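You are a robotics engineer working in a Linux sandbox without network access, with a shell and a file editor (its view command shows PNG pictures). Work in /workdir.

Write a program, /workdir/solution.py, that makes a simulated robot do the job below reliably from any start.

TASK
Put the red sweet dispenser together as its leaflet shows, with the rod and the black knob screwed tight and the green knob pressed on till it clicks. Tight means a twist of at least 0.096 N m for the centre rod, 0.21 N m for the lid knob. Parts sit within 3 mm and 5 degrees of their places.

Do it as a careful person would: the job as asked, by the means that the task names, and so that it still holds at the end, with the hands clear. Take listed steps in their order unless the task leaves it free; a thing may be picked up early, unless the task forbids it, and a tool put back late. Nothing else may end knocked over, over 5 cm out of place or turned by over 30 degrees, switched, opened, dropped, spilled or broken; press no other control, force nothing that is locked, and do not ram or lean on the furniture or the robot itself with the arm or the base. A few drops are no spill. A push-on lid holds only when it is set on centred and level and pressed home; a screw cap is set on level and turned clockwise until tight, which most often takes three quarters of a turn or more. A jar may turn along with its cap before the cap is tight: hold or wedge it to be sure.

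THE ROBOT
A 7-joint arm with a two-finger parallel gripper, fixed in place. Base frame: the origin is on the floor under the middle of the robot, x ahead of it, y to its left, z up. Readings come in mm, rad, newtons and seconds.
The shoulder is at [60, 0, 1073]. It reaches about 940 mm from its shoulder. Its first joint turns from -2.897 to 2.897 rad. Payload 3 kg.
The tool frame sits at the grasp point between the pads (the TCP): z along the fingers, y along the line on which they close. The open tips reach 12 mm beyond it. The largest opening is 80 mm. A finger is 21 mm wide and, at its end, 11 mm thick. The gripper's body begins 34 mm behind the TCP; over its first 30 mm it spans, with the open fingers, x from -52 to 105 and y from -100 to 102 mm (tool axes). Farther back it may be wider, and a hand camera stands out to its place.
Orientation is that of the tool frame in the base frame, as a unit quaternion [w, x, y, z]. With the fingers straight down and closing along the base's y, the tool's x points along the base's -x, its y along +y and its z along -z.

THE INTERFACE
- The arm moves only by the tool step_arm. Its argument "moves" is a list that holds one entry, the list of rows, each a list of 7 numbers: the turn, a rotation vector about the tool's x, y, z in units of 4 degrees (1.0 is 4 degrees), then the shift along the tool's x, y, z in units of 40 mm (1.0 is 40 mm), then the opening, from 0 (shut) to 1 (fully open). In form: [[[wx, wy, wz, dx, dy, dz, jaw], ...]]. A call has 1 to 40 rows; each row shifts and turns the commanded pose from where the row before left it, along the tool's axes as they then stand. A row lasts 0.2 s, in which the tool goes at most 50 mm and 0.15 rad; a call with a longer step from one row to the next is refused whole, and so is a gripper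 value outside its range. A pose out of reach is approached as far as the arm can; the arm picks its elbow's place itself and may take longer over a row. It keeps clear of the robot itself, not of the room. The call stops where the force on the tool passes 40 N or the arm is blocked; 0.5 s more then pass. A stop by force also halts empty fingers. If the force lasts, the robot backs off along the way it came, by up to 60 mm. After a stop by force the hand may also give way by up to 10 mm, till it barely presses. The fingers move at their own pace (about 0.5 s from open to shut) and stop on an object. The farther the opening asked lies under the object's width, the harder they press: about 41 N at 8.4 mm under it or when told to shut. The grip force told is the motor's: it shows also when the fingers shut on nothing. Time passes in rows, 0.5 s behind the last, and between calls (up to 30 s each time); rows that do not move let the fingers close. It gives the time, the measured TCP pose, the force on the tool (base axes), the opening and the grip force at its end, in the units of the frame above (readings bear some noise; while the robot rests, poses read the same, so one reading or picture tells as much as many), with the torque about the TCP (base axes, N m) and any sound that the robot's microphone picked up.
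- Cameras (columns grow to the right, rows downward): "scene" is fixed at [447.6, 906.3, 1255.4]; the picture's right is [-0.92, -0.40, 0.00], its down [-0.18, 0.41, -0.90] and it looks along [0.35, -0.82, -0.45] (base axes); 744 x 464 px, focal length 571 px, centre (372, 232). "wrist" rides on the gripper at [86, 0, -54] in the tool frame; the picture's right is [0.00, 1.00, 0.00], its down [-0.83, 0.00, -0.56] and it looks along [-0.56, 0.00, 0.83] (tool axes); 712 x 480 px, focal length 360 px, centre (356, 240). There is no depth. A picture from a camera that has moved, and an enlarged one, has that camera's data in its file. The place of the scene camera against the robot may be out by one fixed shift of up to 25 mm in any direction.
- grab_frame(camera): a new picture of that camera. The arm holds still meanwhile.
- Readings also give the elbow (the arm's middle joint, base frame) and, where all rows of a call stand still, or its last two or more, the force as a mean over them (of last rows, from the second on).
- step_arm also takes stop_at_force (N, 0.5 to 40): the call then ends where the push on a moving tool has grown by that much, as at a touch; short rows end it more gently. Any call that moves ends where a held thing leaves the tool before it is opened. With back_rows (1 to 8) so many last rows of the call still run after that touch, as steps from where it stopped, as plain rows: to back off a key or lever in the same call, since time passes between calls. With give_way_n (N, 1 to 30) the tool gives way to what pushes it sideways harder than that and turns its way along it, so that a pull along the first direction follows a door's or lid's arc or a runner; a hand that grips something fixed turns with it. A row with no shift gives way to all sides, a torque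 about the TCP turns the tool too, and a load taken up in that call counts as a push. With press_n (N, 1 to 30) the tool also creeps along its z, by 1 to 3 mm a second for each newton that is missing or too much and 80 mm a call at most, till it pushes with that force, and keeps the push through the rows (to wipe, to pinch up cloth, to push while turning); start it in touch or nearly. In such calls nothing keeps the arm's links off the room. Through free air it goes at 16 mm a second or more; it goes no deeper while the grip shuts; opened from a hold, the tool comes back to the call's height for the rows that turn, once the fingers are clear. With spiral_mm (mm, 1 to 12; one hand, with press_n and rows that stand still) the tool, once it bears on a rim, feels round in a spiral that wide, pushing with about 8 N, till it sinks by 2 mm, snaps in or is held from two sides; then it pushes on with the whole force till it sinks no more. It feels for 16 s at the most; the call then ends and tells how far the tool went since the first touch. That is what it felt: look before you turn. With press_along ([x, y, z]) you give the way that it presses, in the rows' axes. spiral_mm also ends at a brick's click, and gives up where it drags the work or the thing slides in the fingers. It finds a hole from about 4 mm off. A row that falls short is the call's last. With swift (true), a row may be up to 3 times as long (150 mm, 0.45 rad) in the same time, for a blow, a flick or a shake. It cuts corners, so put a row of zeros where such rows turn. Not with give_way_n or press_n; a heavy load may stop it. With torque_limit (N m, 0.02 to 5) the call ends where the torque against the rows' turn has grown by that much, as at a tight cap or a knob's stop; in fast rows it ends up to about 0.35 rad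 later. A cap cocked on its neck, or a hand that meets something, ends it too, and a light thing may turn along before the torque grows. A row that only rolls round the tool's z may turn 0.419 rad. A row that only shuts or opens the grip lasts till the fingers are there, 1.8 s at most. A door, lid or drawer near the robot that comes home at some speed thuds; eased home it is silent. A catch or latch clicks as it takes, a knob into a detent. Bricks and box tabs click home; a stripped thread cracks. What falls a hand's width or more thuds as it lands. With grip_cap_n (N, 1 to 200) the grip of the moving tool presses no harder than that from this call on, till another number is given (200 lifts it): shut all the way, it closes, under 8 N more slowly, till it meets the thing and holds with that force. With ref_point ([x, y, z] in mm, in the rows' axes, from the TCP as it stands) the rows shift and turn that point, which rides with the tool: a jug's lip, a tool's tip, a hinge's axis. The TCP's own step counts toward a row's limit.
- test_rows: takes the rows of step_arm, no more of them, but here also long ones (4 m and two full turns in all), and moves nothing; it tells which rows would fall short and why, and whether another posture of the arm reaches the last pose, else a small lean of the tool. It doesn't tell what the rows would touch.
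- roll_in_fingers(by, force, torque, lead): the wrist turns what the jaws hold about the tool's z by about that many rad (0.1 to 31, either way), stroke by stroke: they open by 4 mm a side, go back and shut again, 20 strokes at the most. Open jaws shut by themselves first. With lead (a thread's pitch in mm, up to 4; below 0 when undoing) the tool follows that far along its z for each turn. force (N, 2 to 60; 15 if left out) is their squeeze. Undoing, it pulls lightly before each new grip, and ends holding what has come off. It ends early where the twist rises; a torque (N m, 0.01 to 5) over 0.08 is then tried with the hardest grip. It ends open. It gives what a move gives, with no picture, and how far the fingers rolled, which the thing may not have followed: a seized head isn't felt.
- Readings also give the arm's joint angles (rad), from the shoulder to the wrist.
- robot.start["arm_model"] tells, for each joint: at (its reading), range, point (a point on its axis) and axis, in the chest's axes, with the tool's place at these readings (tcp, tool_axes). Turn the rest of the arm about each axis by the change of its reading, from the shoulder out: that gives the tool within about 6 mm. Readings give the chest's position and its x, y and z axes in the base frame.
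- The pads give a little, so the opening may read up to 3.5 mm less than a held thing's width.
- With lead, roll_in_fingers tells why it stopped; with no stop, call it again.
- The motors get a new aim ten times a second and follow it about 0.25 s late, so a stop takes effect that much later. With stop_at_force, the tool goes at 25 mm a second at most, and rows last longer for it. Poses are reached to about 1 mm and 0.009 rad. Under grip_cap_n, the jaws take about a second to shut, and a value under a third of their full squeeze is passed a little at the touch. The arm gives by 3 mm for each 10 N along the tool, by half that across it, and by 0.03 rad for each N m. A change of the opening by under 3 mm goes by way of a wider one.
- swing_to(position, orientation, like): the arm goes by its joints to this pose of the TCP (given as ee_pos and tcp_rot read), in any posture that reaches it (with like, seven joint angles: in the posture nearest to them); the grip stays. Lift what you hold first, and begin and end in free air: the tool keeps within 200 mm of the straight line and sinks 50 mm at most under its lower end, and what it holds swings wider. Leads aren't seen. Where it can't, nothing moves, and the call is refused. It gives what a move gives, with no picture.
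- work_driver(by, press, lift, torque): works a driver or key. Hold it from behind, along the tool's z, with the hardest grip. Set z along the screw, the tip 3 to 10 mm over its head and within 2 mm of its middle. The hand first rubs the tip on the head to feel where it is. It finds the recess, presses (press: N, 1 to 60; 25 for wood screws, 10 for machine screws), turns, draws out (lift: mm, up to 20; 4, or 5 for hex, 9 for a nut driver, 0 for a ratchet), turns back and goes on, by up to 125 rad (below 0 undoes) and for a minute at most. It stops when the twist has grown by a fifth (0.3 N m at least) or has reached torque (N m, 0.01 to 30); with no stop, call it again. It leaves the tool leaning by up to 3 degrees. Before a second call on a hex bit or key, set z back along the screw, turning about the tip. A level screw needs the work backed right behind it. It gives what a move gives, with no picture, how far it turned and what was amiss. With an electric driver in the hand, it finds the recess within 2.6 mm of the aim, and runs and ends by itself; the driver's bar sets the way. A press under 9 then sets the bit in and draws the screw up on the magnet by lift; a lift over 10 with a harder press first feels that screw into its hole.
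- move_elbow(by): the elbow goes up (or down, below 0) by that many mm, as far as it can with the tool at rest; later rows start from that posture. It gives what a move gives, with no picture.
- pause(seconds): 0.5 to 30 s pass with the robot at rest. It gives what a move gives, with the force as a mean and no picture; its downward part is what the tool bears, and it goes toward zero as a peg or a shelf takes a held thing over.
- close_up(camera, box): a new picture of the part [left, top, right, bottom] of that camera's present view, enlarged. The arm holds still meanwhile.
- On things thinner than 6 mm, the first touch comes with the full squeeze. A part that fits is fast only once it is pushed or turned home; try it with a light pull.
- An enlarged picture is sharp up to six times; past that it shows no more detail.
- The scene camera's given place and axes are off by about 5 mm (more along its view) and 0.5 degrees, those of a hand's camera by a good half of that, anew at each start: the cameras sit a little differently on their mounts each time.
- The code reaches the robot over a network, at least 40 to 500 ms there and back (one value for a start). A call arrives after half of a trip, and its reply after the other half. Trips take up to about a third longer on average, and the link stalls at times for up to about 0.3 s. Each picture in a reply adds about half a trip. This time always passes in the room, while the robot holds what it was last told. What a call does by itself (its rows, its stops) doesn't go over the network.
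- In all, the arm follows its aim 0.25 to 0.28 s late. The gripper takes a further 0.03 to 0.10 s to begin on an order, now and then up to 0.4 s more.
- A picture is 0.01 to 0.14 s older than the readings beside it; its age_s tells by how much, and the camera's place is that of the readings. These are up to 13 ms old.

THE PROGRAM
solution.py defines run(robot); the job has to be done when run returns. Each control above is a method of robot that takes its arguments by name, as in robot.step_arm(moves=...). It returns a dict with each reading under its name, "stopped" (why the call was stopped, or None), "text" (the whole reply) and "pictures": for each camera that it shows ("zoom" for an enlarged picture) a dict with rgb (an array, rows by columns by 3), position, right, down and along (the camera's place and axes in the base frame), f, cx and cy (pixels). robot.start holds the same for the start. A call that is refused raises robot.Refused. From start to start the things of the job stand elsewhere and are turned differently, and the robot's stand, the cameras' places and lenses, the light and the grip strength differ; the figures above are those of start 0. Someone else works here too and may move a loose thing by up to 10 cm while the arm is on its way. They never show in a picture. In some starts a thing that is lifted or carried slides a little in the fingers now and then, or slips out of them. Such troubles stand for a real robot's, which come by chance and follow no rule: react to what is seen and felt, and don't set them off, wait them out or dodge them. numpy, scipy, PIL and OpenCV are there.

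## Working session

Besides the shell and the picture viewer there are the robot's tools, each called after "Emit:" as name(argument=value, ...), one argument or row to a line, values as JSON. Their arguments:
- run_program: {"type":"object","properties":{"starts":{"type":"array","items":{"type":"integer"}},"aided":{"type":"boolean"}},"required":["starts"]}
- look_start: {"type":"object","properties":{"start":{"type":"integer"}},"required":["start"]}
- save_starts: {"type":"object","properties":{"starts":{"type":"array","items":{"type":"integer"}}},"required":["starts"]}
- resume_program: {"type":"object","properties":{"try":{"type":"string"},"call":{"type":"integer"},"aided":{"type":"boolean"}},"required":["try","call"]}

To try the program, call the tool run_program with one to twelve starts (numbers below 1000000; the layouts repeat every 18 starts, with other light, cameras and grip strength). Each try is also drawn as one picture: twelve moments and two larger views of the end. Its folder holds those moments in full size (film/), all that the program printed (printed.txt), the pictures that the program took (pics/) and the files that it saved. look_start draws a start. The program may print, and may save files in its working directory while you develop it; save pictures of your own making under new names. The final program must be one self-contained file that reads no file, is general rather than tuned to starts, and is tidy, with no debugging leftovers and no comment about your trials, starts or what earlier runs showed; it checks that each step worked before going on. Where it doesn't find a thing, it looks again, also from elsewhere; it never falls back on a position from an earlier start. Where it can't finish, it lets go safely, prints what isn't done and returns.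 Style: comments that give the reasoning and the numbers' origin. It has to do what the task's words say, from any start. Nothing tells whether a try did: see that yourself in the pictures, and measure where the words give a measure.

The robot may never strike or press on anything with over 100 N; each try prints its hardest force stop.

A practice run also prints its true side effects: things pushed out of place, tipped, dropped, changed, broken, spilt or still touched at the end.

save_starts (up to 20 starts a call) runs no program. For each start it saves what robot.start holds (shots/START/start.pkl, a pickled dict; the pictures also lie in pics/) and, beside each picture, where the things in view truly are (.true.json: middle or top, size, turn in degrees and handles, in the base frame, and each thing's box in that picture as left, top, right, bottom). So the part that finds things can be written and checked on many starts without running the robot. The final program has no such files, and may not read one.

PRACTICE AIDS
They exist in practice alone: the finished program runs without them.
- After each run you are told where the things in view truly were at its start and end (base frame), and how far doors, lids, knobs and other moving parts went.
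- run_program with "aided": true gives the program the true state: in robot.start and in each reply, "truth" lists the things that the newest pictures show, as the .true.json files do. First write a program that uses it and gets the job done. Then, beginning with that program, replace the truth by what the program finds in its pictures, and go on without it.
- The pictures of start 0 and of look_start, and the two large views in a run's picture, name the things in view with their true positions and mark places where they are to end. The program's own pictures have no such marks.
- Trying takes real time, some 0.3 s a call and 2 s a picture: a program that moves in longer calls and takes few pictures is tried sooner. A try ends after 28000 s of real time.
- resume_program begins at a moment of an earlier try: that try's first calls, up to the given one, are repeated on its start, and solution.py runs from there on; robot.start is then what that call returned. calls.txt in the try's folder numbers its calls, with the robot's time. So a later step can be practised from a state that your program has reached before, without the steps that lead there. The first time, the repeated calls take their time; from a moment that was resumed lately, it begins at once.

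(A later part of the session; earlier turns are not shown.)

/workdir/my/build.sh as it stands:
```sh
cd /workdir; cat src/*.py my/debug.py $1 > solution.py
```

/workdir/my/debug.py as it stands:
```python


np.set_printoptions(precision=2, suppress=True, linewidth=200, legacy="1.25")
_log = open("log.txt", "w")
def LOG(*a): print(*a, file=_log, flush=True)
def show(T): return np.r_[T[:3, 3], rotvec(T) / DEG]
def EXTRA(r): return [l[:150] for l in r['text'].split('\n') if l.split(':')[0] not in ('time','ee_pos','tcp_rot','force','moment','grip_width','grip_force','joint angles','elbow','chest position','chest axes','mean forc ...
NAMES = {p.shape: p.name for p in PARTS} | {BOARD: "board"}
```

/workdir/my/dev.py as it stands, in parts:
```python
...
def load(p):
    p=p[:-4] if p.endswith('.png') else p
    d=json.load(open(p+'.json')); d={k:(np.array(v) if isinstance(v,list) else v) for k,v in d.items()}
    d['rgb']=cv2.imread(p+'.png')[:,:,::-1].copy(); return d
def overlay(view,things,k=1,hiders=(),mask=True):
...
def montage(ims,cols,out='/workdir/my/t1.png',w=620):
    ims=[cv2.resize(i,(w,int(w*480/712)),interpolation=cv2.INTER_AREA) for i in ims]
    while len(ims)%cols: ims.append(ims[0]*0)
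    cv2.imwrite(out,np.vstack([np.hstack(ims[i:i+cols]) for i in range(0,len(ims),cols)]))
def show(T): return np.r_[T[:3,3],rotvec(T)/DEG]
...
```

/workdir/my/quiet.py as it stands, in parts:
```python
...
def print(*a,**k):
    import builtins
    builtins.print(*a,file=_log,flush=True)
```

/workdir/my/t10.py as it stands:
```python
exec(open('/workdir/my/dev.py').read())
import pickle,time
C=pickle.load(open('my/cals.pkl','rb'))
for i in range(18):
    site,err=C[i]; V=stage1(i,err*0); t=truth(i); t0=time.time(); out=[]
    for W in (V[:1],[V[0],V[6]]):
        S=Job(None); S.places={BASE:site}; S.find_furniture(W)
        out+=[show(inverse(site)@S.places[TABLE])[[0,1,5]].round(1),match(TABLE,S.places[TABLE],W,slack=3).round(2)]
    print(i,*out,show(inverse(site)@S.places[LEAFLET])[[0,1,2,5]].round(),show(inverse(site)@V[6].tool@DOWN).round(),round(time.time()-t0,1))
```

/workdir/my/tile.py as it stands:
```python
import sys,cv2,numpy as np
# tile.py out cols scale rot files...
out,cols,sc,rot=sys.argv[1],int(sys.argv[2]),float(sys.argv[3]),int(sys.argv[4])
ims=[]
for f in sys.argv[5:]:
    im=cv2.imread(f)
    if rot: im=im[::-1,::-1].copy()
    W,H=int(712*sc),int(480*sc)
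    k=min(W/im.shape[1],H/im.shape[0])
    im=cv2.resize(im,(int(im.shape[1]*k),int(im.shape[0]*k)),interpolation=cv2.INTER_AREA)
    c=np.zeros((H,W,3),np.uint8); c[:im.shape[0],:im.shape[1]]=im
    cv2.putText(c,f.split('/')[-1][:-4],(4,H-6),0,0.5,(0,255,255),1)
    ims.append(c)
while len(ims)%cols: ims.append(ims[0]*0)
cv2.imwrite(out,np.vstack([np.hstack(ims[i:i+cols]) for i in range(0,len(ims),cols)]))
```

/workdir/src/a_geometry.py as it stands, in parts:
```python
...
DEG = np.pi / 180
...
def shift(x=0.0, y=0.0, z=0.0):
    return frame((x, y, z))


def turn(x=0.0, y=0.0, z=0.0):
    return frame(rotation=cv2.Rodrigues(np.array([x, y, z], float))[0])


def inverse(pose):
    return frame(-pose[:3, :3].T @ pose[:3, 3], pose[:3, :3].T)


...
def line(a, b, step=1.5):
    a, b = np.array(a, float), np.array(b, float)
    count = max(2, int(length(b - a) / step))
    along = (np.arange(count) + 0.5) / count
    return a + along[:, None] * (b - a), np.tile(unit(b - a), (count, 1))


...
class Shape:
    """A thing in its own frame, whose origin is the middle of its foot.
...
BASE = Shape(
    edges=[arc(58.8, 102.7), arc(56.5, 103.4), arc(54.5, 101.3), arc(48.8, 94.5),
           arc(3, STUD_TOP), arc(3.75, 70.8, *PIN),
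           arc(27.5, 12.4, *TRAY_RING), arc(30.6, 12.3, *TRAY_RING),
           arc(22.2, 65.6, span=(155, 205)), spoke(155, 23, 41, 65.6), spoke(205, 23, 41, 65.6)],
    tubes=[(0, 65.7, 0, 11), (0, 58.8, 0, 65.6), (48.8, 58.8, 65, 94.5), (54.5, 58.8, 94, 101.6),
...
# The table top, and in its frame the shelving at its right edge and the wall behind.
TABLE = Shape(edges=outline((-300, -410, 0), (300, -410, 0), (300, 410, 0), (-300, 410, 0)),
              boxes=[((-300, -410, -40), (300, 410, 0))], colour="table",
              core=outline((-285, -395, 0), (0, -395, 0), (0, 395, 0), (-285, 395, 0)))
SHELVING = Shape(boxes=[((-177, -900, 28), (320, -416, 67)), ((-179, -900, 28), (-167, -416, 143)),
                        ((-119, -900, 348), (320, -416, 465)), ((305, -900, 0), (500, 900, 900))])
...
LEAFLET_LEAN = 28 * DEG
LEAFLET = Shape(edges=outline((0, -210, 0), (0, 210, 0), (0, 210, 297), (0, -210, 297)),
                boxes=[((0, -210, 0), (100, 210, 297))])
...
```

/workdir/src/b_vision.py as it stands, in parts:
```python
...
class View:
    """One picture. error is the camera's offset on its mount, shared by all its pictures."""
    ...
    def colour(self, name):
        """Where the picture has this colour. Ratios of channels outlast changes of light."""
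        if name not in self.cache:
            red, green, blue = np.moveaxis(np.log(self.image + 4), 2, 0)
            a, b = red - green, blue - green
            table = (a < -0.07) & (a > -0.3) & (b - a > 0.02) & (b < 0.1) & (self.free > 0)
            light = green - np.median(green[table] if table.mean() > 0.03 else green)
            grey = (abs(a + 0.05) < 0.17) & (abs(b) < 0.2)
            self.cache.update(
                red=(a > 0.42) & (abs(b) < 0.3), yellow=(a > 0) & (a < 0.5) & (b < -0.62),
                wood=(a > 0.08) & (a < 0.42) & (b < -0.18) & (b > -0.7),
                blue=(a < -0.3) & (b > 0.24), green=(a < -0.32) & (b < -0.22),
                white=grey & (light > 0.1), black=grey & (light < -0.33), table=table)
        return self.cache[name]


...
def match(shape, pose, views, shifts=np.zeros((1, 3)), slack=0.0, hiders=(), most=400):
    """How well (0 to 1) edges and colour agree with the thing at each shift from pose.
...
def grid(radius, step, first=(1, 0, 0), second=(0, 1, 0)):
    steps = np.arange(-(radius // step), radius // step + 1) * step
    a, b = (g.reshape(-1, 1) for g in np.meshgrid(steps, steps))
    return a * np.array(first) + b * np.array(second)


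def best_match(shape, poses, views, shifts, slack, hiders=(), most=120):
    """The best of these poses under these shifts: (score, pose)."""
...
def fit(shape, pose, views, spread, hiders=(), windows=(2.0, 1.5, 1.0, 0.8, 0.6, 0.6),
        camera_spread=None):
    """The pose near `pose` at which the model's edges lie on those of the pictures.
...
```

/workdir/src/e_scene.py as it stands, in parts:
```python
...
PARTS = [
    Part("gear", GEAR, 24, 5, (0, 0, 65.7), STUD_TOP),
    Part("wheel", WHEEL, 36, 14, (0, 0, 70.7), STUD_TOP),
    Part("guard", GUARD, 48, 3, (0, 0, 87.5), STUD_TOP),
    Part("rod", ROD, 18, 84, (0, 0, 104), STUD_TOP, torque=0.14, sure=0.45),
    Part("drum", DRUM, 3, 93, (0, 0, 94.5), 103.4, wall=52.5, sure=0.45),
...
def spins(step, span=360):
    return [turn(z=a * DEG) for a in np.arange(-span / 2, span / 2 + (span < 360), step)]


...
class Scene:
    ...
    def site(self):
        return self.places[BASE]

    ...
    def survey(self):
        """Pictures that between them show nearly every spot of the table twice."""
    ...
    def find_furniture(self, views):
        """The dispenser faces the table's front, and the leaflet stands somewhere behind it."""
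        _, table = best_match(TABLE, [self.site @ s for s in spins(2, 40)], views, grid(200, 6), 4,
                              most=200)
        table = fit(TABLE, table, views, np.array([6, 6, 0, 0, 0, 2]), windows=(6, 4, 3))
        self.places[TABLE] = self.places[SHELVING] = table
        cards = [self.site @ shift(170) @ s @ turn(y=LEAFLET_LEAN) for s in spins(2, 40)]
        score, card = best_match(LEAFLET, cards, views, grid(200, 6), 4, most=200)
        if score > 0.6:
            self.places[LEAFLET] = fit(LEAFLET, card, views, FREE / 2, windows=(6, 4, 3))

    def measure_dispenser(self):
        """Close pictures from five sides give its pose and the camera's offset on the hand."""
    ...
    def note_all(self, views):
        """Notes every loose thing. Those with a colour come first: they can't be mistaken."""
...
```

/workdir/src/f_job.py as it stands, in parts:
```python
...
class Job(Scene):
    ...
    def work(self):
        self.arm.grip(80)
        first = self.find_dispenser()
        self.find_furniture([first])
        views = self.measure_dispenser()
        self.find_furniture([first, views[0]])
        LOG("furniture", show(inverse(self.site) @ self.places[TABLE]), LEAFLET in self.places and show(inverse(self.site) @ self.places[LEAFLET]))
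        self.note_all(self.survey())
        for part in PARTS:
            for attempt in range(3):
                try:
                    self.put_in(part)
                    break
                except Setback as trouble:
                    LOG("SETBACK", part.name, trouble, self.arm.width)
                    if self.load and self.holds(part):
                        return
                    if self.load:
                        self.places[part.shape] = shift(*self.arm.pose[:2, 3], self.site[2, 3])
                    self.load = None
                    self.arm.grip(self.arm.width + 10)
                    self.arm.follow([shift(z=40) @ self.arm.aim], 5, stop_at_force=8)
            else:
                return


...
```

View /workdir/my/t1.png

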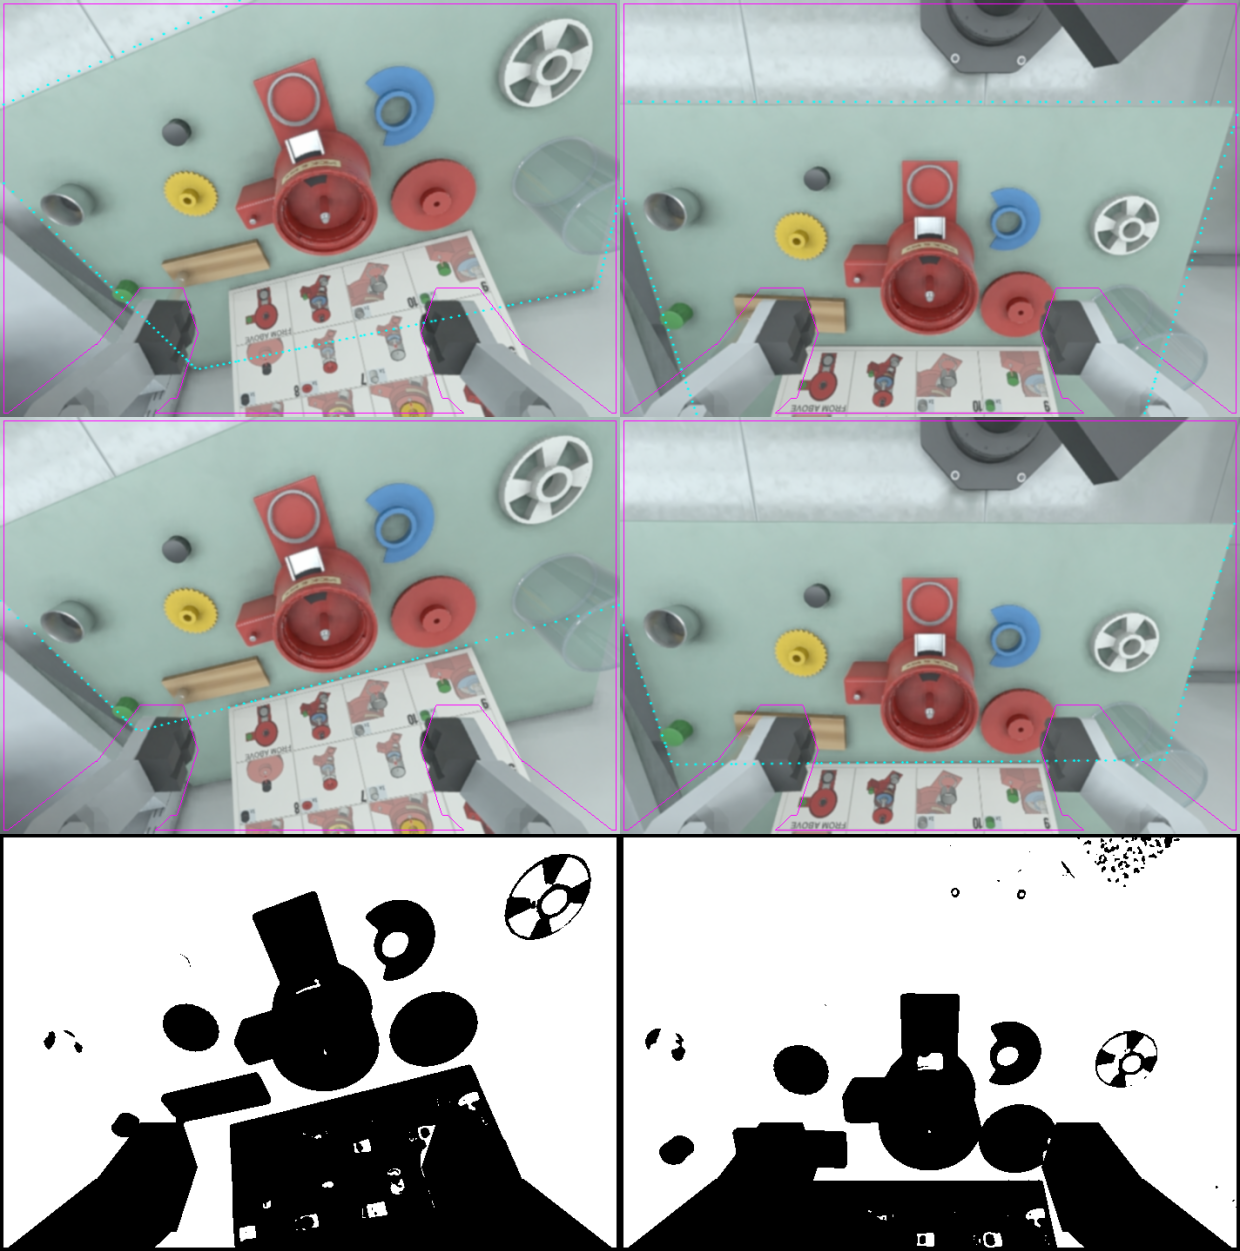

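```bash
cd /workdir; python3 - <<'E'
s=open('src/a_geometry.py').read()
old=s[s.index('TABLE = Shape('):s.index('SHELVING = Shape(')]
new='''TABLE_FRONT = Shape(edges=[line((-300, -410, 0), (-300, 410, 0))])
TABLE_SIDES = Shape(edges=[line((-300, y, 0), (300, y, 0)) for y in (-410, 410)])
TABLE = Shape(boxes=[((-300, -410, -40), (300, 410, 0))])
'''
s=s.replace(old,new)
open('src/a_geometry.py','w').write(s)
s=open('src/b_vision.py').read()
s=s.replace(", table=table)",")")
open('src/b_vision.py','w').write(s)
s=open('src/e_scene.py').read()
old=s[s.index('        _, table = best_match(TABLE,'):s.index('        self.places[TABLE] = self.places[SHELVING]')]
new='''        steps = np.arange(-150, 151, 3)[:, None]
        table = best_match(TABLE_FRONT, [self.site @ s for s in spins(1, 40)], views,
                           steps * self.site[:3, 0], 4)[1]
        table = fit(TABLE_FRONT, table, views, np.array([6, 0, 0, 0, 0, 2]), windows=(6, 4, 3))
        table = best_match(TABLE_SIDES, [table], views, 2 * steps * table[:3, 1], 4)[1]
'''
s=s.replace(old,new)
s=s.replace('''        cards = [self.site @ shift(170) @ s @ turn(y=LEAFLET_LEAN) for s in spins(2, 40)]
        score, card = best_match(LEAFLET, cards, views, grid(200, 6), 4, most=200)''','''        cards = [table @ shift(100) @ s @ turn(y=LEAFLET_LEAN) for s in spins(2, 40)]
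        score, card = best_match(LEAFLET, cards, views, grid(200, 6), 4)''')
open('src/e_scene.py','w').write(s)
E
sed -i 's/match(TABLE,S.places/match(TABLE_FRONT,S.places/' my/t10.py
export OMP_NUM_THREADS=1 OPENBLAS_NUM_THREADS=1; timeout 500 python3 -u my/t10.py
```

```text
0 [ 86.8 -24.    0.1] [0.99] [ 86.5 -24.    0.1] [0.98] [175. -37.   0.   0.] [-149.   -2.  341.   -0.   15.    1.] 2.6
1 [ 87.8 -18.    0. ] [0.99] [ 88.1 -18.    0. ] [0.98] [163. -25.   3.   0.] [-151.   -1.  340.    0.   15.   -0.] 2.6
2 [ 88.  -18.   -0.2] [0.96] [ 88.4 -21.   -0.1] [0.97] [175.  -4.   2.   1.] [-150.    0.  339.   -0.   15.    0.] 2.7
3 [ 85.6 -18.   -0.4] [0.99] [ 85.4 -18.   -0.2] [0.97] [163.   9.   2.  -3.] [-150.   -0.  340.   -0.   15.    0.] 2.8
4 [ 89.4 -24.   -0.3] [0.99] [ 90.8 -24.   -0.2] [0.99] [170. -26.   3.   1.] [-148.   -2.  344.    0.   15.    0.] 2.3
5 [ 86.1 -21.   -0.5] [0.99] [ 86.5 -18.   -0.3] [0.96] [167. -64.   1.   0.] [-148.    2.  340.    0.   15.   -1.] 2.3
6 [ 88.  -24.   -0.2] [0.99] [ 88.5 -24.   -0.1] [0.99] [177. -19.   2.   1.] [-148.    0.  339.   -0.   15.   -1.] 2.3
7 [ 84.4 -18.    0. ] [0.99] [ 84.4 -18.    0. ] [0.98] [176.   8.   1.  -2.] [-148.   -1.  340.    0.   15.    0.] 2.4
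8 [ 83.9 -27.   -0.3] [0.99] [ 84.2 -24.   -0.1] [0.98] [164. -36.   3.   2.] [-149.   -5.  340.   -0.   15.    2.] 2.6
9 [ 82.6 -18.   -0.4] [0.94] [ 85.2 -21.    0.1] [0.97] [170. -11.   1.   0.] [-150.   -1.  341.    0.   15.    0.] 2.7
10 [ 85.5 -12.    0.4] [0.99] [ 85.3 -15.    0.2] [0.99] [161. -12.   2.  -1.] [-147.   -3.  338.   -0.   15.    2.] 2.5
11 [ 85.4 -18.   -0. ] [0.98] [ 85.9 -18.    0.1] [0.98] [160.  97.   2.  -0.] [-149.    6.  338.    0.   15.   -2.] 2.3
12 [ 82.3 -18.    0.4] [0.98] [ 82.5 -18.    0.4] [0.96] [155. -65.   1.   1.] [-149.   -4.  341.   -0.   15.    2.] 2.4
13 [ 86.8 -18.   -0. ] [0.95] [ 86.6 -18.   -0. ] [0.96] [170. -19.   3.  -1.] [-149.    3.  341.   -0.   15.   -1.] 2.5
14 [ 88.4 -21.    0.1] [1.] [ 88.  -21.    0.1] [0.98] [174. -25.   3.  -1.] [-147.    6.  340.    0.   15.   -2.] 2.4
15 [ 86.8 -18.   -0.2] [0.97] [ 88.1 -21.   -0.1] [0.98] [167.  21.  -0.   2.] [-149.    2.  343.   -0.   15.   -0.] 2.3
16 [ 81.  -18.    0.1] [0.99] [ 81.2 -18.   -0. ] [0.98] [154. -23.   1.  -2.] [-149.   -3.  340.   -0.   15.    2.] 1.9
17 [ 85.4 -24.   -0.1] [0.98] [ 85.3 -24.   -0.1] [0.98] [163.  -3.   2.  -2.] [-150.    4.  337.    0.   15.   -1.] 1.9
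```

```bash
cd /workdir; python3 - <<'E'
s=open('src/e_scene.py').read()
s=s.replace('''        self.places[TABLE] = self.places[SHELVING] = table''','''        table = fit(TABLE_SIDES, table, views, np.array([0, 6, 0, 0, 0, 0]), windows=(5, 4, 3))
        self.places[TABLE] = self.places[SHELVING] = table''')
open('src/e_scene.py','w').write(s)
s=open('src/f_job.py').read()
old=s[s.index('        views = self.measure_dispenser()'):s.index('        for part in PARTS:\n            for attempt')]
new='''        self.measure_dispenser()
        views = [first] + self.survey()
        self.find_furniture(views)
        LOG("furniture", show(inverse(self.site) @ self.places[TABLE]), LEAFLET in self.places and show(inverse(self.site) @ self.places[LEAFLET]))
        self.note_all(views)
'''
s=s.replace(old,new)
open('src/f_job.py','w').write(s)
E
sh my/build.sh; python3 -c "import solution"; rm -f log.txt
```

```text
(no output)
```

Emit:
run_program(
  starts=[1],
  aided=true,
)

```text
start 1: the program ran to its end; ended at 497 s after 130 calls; force stops 0; side effects: di jar is still touched; picture: runs/012_start1/film.png
truly, at the start (base frame, mm): drive gear middle [592.0, -215.0, 750.0], turned 85.0 degrees; portion wheel middle [565.0, 394.0, 753.0], turned -167.0 degrees; guard plate middle [489.0, 240.0, 747.0], turned 118.0 degrees; dispenser drum middle [834.0, 360.0, 795.0], turned -113.0 degrees; dispenser lid middle [653.0, 223.0, 752.0], turned -124.0 degrees; catch cup middle [474.0, -155.0, 757.0], turned 50.0 degrees; centre rod middle [712.0, -238.0, 816.0], turned -77.0 degrees; lid knob middle [706.0, -330.0, 750.0], turned 166.0 degrees; turning knob middle [646.0, -322.0, 752.0], turned -113.0 degrees; dispenser base middle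 [594.0, 31.0, 795.0], turned -90.0 degrees; peg board middle [699.0, -182.0, 754.0], turned -77.0 degrees
truly, at the end (base frame, mm): drive gear middle [633.0, 56.0, 816.0], turned 106.0 degrees; portion wheel middle [633.0, 57.0, 824.0], turned 163.0 degrees; guard plate middle [620.0, 56.0, 835.0], turned -87.0 degrees; dispenser drum middle [640.0, 57.0, 898.0], turned -156.0 degrees; dispenser lid middle [653.0, 223.0, 752.0], turned -124.0 degrees; catch cup middle [474.0, -155.0, 757.0], turned 50.0 degrees; centre rod middle [633.0, 56.0, 908.0], turned 41.0 degrees; lid knob middle [706.0, -330.0, 750.0], turned 166.0 degrees; turning knob middle [646.0, -322.0, 752.0], turned -113.0 degrees; dispenser base middle [594.0, 32.0, 795.0], turned -90.0 degrees; dispenser leaflet middle [888.0, 28.0, 873.0], turned -89.0 degrees; peg board middle [699.0, -182.0, 754.0], turned -77.0 degrees
```

```bash
cd /workdir; cat runs/012_start1/log.txt
```

```text
calibrated [633.43  54.48 740.4    0.     0.     0.06] [-2.17  0.08 -1.68] [ 0.17 -0.05 -0.21] [0.86 0.82 0.82 0.82 0.88]
furniture [ 85.95 -17.82   0.     0.     0.     0.  ] [159.08 -29.43   2.31  -0.5   29.06   0.91]
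  noted board [(0.88, [65.0, -237.0, 0.0]), (0.88, [65.0, -237.0, 0.0])]
  noted gear [(0.87, [-41.0, -271.0, 0.0]), (0.87, [-40.0, -270.0, 0.0])]
  noted wheel [(0.9, [-68.0, 339.0, 0.0]), (0.14, [-83.0, 365.0, 0.0])]
  noted guard [(0.94, [-154.0, 179.0, 0.0]), (0.94, [-154.0, 179.0, 0.0])]
  noted lid [(0.93, [20.0, 168.0, 0.0]), (0.92, [19.0, 168.0, 0.0])]
  noted green knob [(0.94, [13.0, -377.0, 0.0]), (0.94, [13.0, -377.0, 0.0])]
  noted black knob [(0.73, [73.0, -384.0, 0.0]), (0.73, [73.0, -384.0, 0.0])]
  noted rod [(0.69, [79.0, -293.0, 12.0]), (0.37, [78.0, -302.0, 12.0])]
  noted drum [(0.73, [202.0, 305.0, 0.0]), (0.73, [202.0, 305.0, 0.0])]
  noted cup [(0.9, [-159.0, -210.0, 0.0]), (0.89, [-159.0, -210.0, 0.0])]
  free [ -41.03 -270.24   -1.13    0.41   -0.22   -0.06]
inspect gear 0.95 0.79 [ -41.68 -271.02    0.      0.      0.     -0.06]
grip 0.5801759890311223 [-22.15 574.43 758.4    2.15   0.     0.  ]
last look 0.84 [-0.14  1.06  0.    0.    0.    0.  ]
gripped 22.2 33.0 [-0.02  0.28 -0.18] [-0.06 -0.18  0.78 -0.11  0.02 -0.19]
  in hand 0.76 -> 0.80 [ 2.8   0.02 -1.31 -0.27  1.17  0.  ]
  in hand 0.75 -> 0.74 [ 0.61 -0.02 -0.42 -0.39  2.33  0.01]
  site 0.76 -> 0.72 [-0.09 -0.2   3.2 ]
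  lowered [ -0.05   0.4  102.24] [-0.7 -0.3  0.6] True
  press 8 {} [-0.29  0.   97.44] [-3.78 -0.13  6.86] None []
  press 8 {'spiral_mm': 3} [-1.48 -0.43 66.24] [-3.23 -0.14  4.65] stopped in row 16: it sank and bears again, or is held from two sides; the commanded pose is now the measured one ['the tool went since the first touch: [-1.0, -0.5, 0.0]']
  site 0.71 -> 0.62 [-1.48 -0.21 -2.84]
seated gear [0.72] [0.73] [-0.1  -0.21 -0.88  0.02 -0.04 -0.  ] 143.2
  free [-67.52 339.4   -1.19  -0.06  -0.12  -0.06]
inspect wheel 0.94 0.94 [-67.48 339.19   0.     0.     0.    -0.06]
grip 0.03842068096901195 [ 37.9  640.72 767.4    2.1   -0.     0.  ]
last look 0.92 [-0.1  -0.53  0.    0.    0.    0.  ]
gripped 34.7 33.0 [-0.1  -0.01  0.2 ] [-0.43  0.05  0.48  0.11  0.04  0.27]
  in hand 0.50 -> 0.49 [-0.47 -0.13  1.65  0.07 -0.27 -0.  ]
  in hand 0.45 -> 0.53 [-0.33 -0.12  0.95  0.1  -2.06 -0.  ]
  site 0.69 -> 0.73 [-0.32 -0.23  3.15]
  lowered [ 0.43  0.25 71.46] [-0.4 -1.   0.2] True
  site 0.83 -> 0.84 [-0.24 -0.14  2.94]
seated wheel [0.17] [0.22] [ 1.68  0.21 -1.21 -0.   -0.24  0.  ] 186.9
  free [-144.27  187.34   -0.81    0.46    0.22 -154.78]
inspect guard 0.92 0.93 [-144.43  187.13    0.     -0.     -0.   -154.62]
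grip 0.3279259426601769 [ 29.14 479.87 756.4  -20.75  -0.     0.  ]
last look 0.96 [ 0.7  -0.17  0.    0.    0.   -0.1 ]
gripped 46.3 33.3 [-0.23  0.19  0.06] [-0.18 -0.45  0.61 -0.11 -0.12 -0.21]
  in hand 0.95 -> 0.92 [-0.35 -0.12  0.46 -0.03 -0.16 -0.13]
  in hand 0.83 -> 0.84 [-0.15 -0.03  0.37  0.1  -0.16  0.34]
  site 0.79 -> 0.87 [ 0.62  0.43 -2.84]
  lowered [ 0.25  0.34 88.13] [-0.4 -0.1  1.1] True
  site 0.79 -> 0.83 [-0.23 -0.28  3.04]
seated guard [0.95] [0.95] [-0.53  0.57  0.12  0.07  0.22  0.14] 234.4
  free [  62.   -297.24   12.46   -0.1    -0.16   -3.21]
inspect rod 0.94 0.85 [  61.92 -297.16   12.      0.      0.     -3.21]
grip 0.5132636216208194 [-20.11 694.33 849.4    0.11  -0.     0.  ]
last look 0.81 [-0.57 -0.03  0.    0.    0.    0.  ]
gripped 16.9 33.1 [-0.19 -0.18 -0.27] [ 0.26 -0.19 -0.35  0.11 -0.02 -0.19]
  in hand 0.66 -> 0.72 [-0.51 -0.09  0.98 -0.29 -2.69 -0.  ]
  in hand 0.77 -> 0.83 [-4.22 -0.16  3.3  -0.25  0.95  0.01]
  site 0.63 -> 0.70 [-0.76  2.1   3.02]
  lowered [  2.11  -1.49 111.03] [ 4.5 -2.7 -3.5] True
  press 4 {} [  2.32  -1.39 111.03] [ 3.97 -3.43  3.21] None []
  stroke 4.9719999999999995 [  0.36   0.46 109.94] [-1.   0.5  3.2] None [0.0, -0.02, -0.01]
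  pull [  0.37   0.56 109.94] [-0.8  0.1 -0.9] stopped in row 8: the force on the tool changed by as much as was asked; the commanded pose now lies on the row's line, as far along as the tool got
  roll [   0.56   -0.95  204.68   -0.96   -0.48 -108.31] None ['fingers rolled: 19.024', 'strokes: 7']
  roll [  0.53  -1.15 202.78  -0.37   0.85 117.31] the twist at the wrist rose to the torque asked for ['fingers rolled: 10.664', 'strokes: 7']
  site 0.76 -> 0.86 [ 2.44 -1.05 -3.  ]
seated rod [0.43] [0.47] [ 0.29  0.26  0.31  0.46 -0.15  0.  ] 420.1
  free [216.18 292.03  -1.15  -0.02   0.05  -3.22]
inspect drum 0.82 0.75 [215.7  292.12   0.     0.     0.    -3.22]
grip 0.9360233664039694 [ 27.9  824.53 848.05  32.1  -10.     0.  ]
last look 0.71 [ 0.41 -0.35  0.    0.    0.    0.  ]
gripped 3.5 33.3 [-0.38 -0.2   0.32] [-0.34 -0.95 -0.77 -0.11 -0.13  0.03]
  in hand 0.61 -> 0.70 [-0.78  0.57 -0.04  0.07 -0.07 -0.01]
  in hand 0.69 -> 0.76 [-1.18 -0.31  6.14  0.09  0.01 -0.02]
  site 0.36 -> 0.29 [-98.33 -46.38  -9.5 ]
  lowered [  0.81   1.14 103.83] [-0.2  0.  -0.4] True
  press 8 {} [  0.72   1.17 103.64] [-3.04  1.69  6.3 ] None []
  press 8 {'spiral_mm': 3} [  3.34  -0.15 102.63] [-0.54 -0.93  6.82] None ['the tool went since the first touch: [-0.8, -1.8, -0.8]']
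  press 8 {'spiral_mm': 3} [  2.14  -0.76 101.65] [-0.73 -0.8   6.76] None ['the tool went since the first touch: [-1.3, -0.8, -1.2]']
SETBACK drum it doesn't go down 3.5
```

View /workdir/runs/012_start1/film.png

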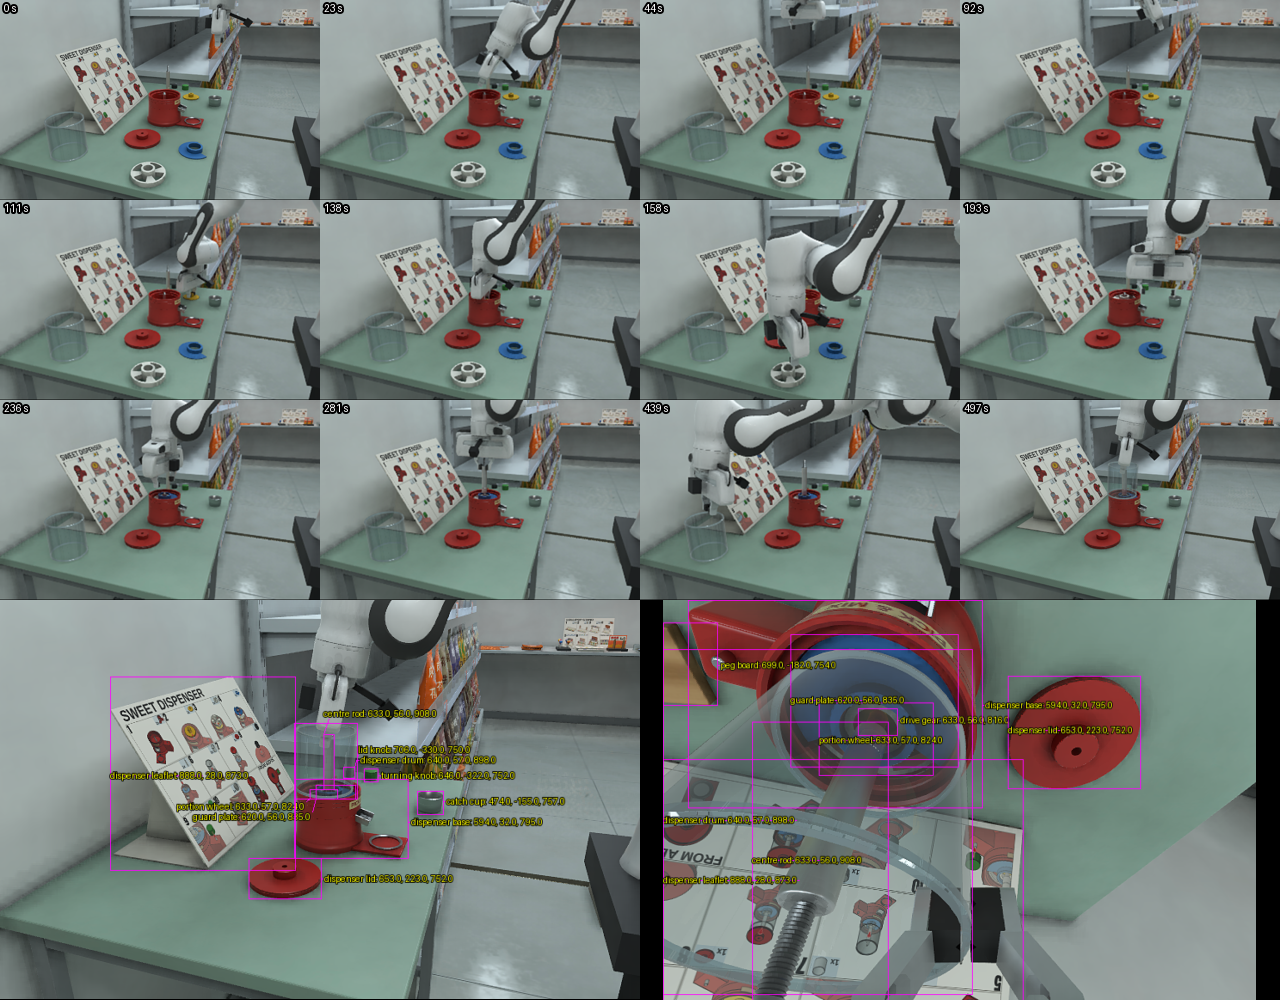

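```bash
cd /workdir; ls -l --time-style=full-iso runs/010_start*/calls.txt runs/011_start9/calls.txt runs/010_start*/solution.py | awk '{print $7,$9}' | head -20; head -c 5000 runs/012_start1/calls.txt | cut -c1-110 | head -70; ls runs/012_start1/pics | grep png | tr '\n' ' '
```

```text
00:00:00.000000000 runs/010_start0/calls.txt
09:03:15.105262296 runs/010_start0/solution.py
00:00:00.000000000 runs/010_start1/calls.txt
09:03:12.405203616 runs/010_start1/solution.py
00:00:00.000000000 runs/010_start2/calls.txt
09:02:53.178951066 runs/010_start2/solution.py
00:00:00.000000000 runs/010_start3/calls.txt
09:02:54.263889713 runs/010_start3/solution.py
00:00:00.000000000 runs/010_start4/calls.txt
09:02:57.128027980 runs/010_start4/solution.py
00:00:00.000000000 runs/010_start5/calls.txt
09:03:34.542728065 runs/010_start5/solution.py
00:00:00.000000000 runs/010_start6/calls.txt
09:03:14.043403231 runs/010_start6/solution.py
00:00:00.000000000 runs/010_start7/calls.txt
09:03:13.989092876 runs/010_start7/solution.py
00:00:00.000000000 runs/010_start8/calls.txt
09:02:53.305968077 runs/010_start8/solution.py
00:00:00.000000000 runs/011_start9/calls.txt
1 0.8 s step_arm
2 3.7 s step_arm
3 3.8 s grab_frame
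4 7.8 s step_arm
5 8.0 s grab_frame
6 11.9 s step_arm
7 12.0 s grab_frame
8 15.6 s step_arm
9 15.7 s grab_frame
10 19.2 s step_arm
11 19.4 s grab_frame
12 23.1 s step_arm
13 23.2 s grab_frame
14 28.2 s step_arm
15 32.4 s step_arm
16 32.5 s grab_frame
17 37.0 s step_arm
18 37.1 s grab_frame
19 43.5 s step_arm
20 43.6 s grab_frame
21 51.7 s step_arm
22 51.8 s grab_frame
23 57.9 s step_arm
24 58.0 s grab_frame
25 61.3 s step_arm
26 61.4 s grab_frame
27 92.3 s step_arm
28 94.6 s step_arm
29 94.7 s grab_frame
30 97.7 s step_arm
31 97.8 s close_up
32 104.9 s step_arm
33 105.0 s close_up
34 106.4 s step_arm
35 109.8 s step_arm
36 111.4 s step_arm
37 111.5 s close_up
38 114.2 s step_arm
39 120.2 s step_arm
40 120.3 s close_up
41 124.3 s step_arm
42 128.1 s step_arm
43 138.3 s step_arm
44 139.3 s step_arm
45 141.9 s step_arm
46 143.2 s step_arm
47 143.3 s grab_frame
48 144.6 s step_arm
49 149.4 s step_arm
50 149.5 s grab_frame
51 153.2 s step_arm
52 153.3 s close_up
53 157.5 s step_arm
54 157.6 s close_up
55 159.1 s step_arm
56 162.5 s step_arm
57 164.1 s step_arm
58 164.2 s close_up
59 167.0 s step_arm
60 174.0 s step_arm
61 174.2 s close_up
62 182.2 s step_arm
63 183.2 s step_arm
64 185.8 s step_arm
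65 186.9 s step_arm
66 187.0 s grab_frame
67 188.3 s step_arm
68 192.8 s step_arm
69 192.9 s grab_frame
70 197.1 s step_arm
000_scene.png 000_wrist.png 003_wrist.png 006_wrist.png 008_wrist.png 011_wrist.png 013_wrist.png 016_wrist.png 020_wrist.png 023_wrist.png 026_wrist.png 029_wrist.png 032_wrist.png 034_wrist.png 038_wrist.png 041_zoom.png 044_zoom.png 049_zoom.png 053_zoom.png 062_wrist.png 066_wrist.png 068_zoom.png 071_zoom.png 075_zoom.png 079_zoom.png 085_wrist.png 089_wrist.png 091_zoom.png 094_zoom.png 098_zoom.png 102_zoom.png 107_wrist.png 111_wrist.png 113_zoom.png 115_zoom.png 120_zoom.png 125_zoom.png 140_wrist.png 143_wrist.png 145_zoom.png 147_zoom.png 152_zoom.png 155_zoom.png 
```

```bash
cd /workdir/runs/012_start1/pics; python3 /workdir/my/tile.py /workdir/my/t1.png 4 0.68 0 044_zoom.png 049_zoom.png 053_zoom.png 062_wrist.png 075_zoom.png 079_zoom.png 085_wrist.png 102_zoom.png 107_wrist.png 115_zoom.png 120_zoom.png 125_zoom.png 140_wrist.png 147_zoom.png 152_zoom.png 155_zoom.png
```

```text
(no output)
```

View /workdir/my/t1.png

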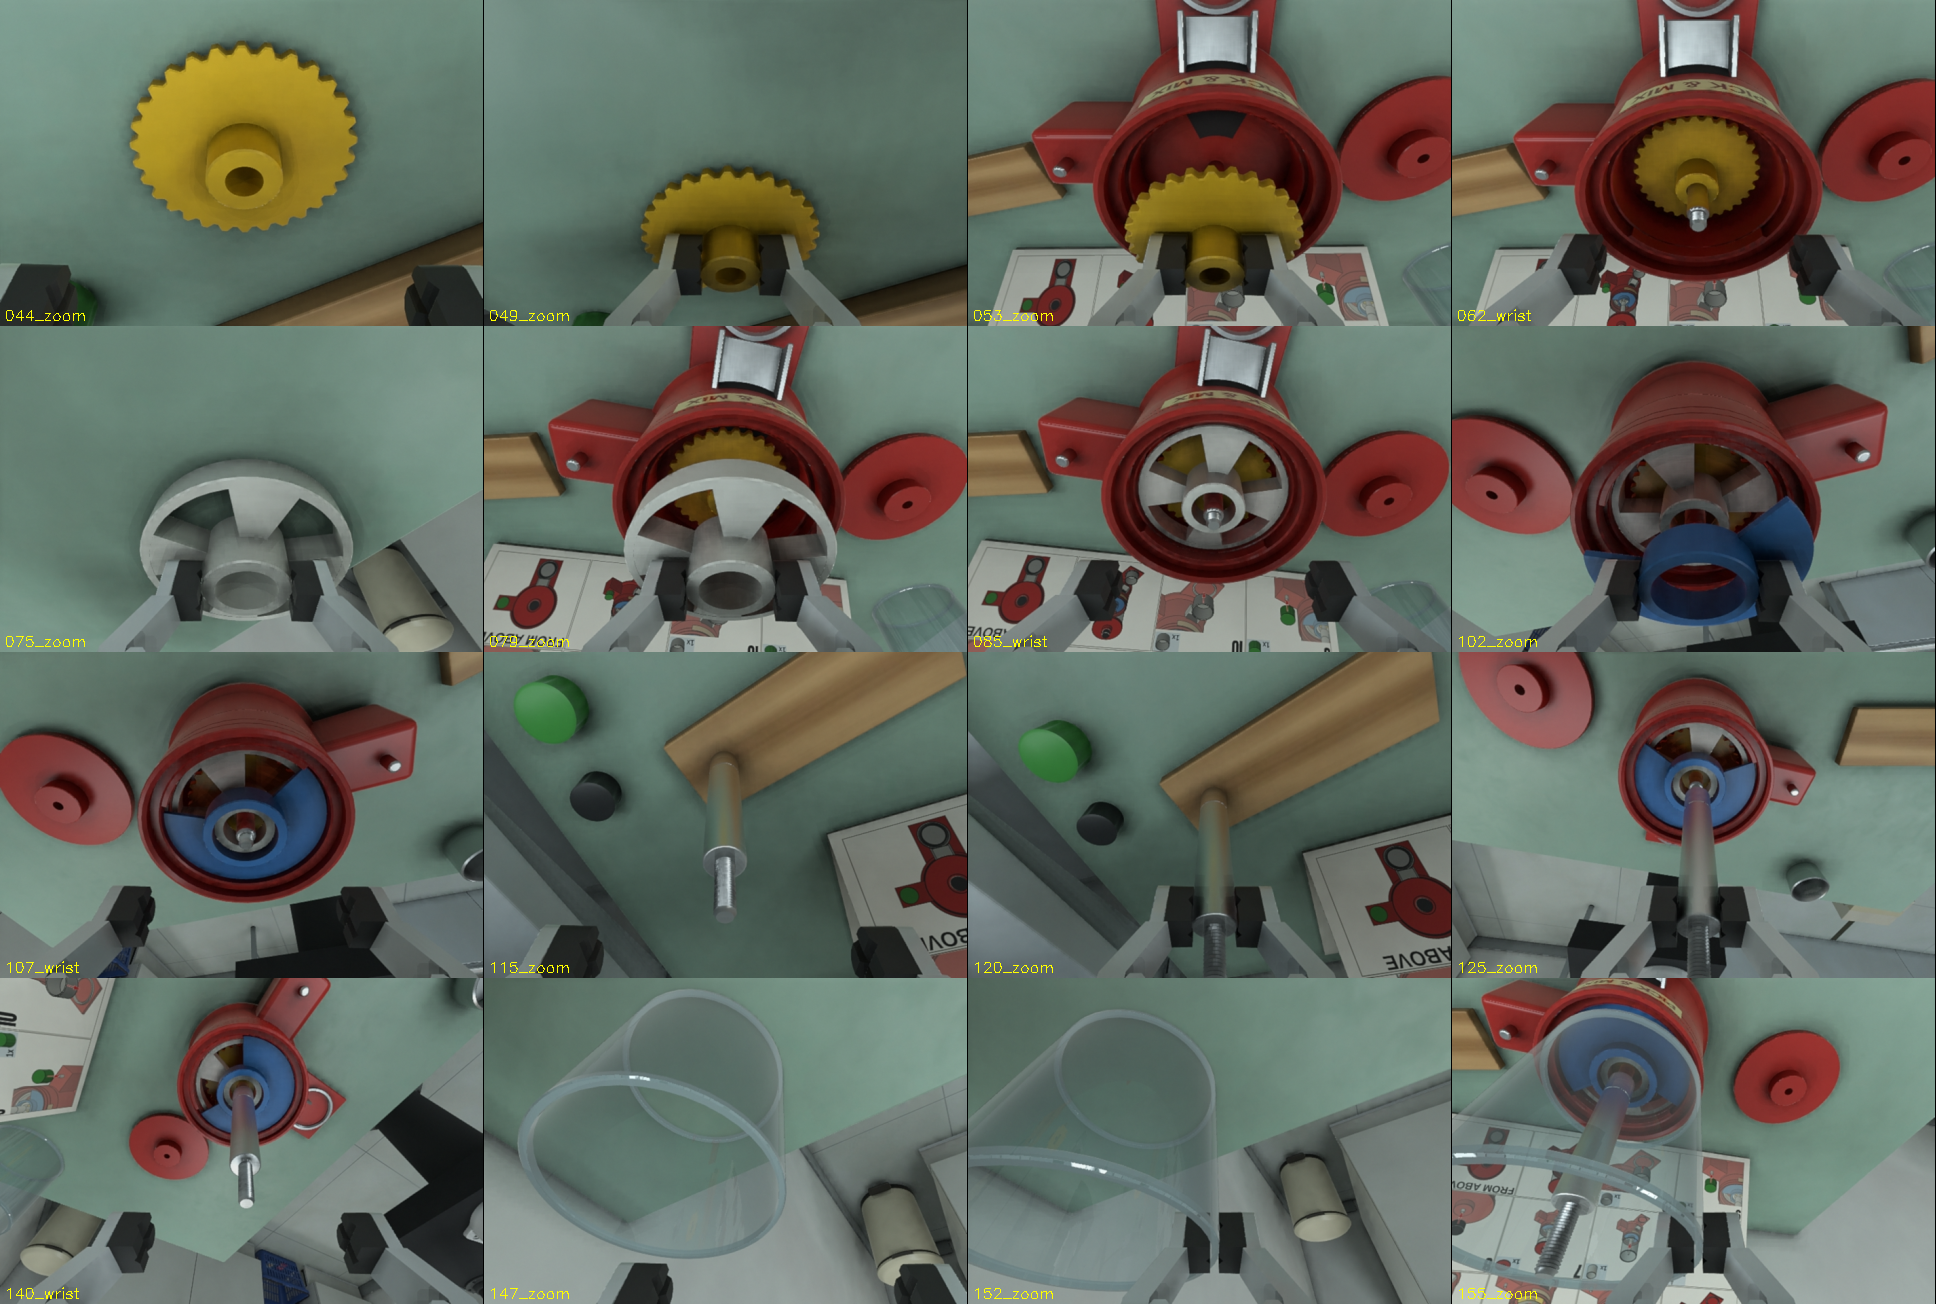

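```bash
cd /workdir; cat > my/t12.py <<'E'
exec(open('/workdir/my/dev.py').read())
err=np.r_[-2.17,.08,-1.68,np.array([.17,-.05,-.21])*DEG]; site=shift(633.43,54.48,740.4)@turn(z=.06*DEG)
d='runs/012_start1/pics/'
ims=[]
for n,k in (('062_wrist',1),('085_wrist',2),('107_wrist',3),('140_wrist',4)):
    v=View(load(d+n),err,80); H=[(p.shape,site@p.seat) for p in PARTS[:k]]
    print(n,[round(best_match(BASE,[site@s],[v],grid(4,.5),.4,H,300)[0],2) for s in spins(1.5,12)])
    T=fit(BASE,site,[v],np.array([2,2,0,0,0,1]),H,(2,1.5,1,.8,.6,.6)); print(show(inverse(site)@T),match(BASE,T,[v],slack=.5,hiders=H))
    H=[(p.shape,T@p.seat) for p in PARTS[:k]]
    ims.append(overlay(v,[(BASE,T)]+H[-1:],2,H))
montage(ims,2,w=950)
E
export OMP_NUM_THREADS=1 OPENBLAS_NUM_THREADS=1; python3 my/t12.py
```

```text
062_wrist [0.71, 0.7, 0.71, 0.71, 0.71, 0.69, 0.7, 0.68, 0.7]
[-0.31  0.09  0.    0.    0.    0.05] [0.7]
085_wrist [0.79, 0.81, 0.83, 0.83, 0.85, 0.87, 0.88, 0.85, 0.85]
[-0.25 -0.14  0.    0.    0.   -0.02] [0.84]
107_wrist [0.76, 0.74, 0.72, 0.75, 0.79, 0.81, 0.82, 0.83, 0.81]
[0.13 0.04 0.   0.   0.   0.23] [0.78]
140_wrist [0.83, 0.86, 0.86, 0.86, 0.89, 0.87, 0.88, 0.86, 0.81]
[0.   0.98 0.   0.   0.   0.14] [0.84]
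```

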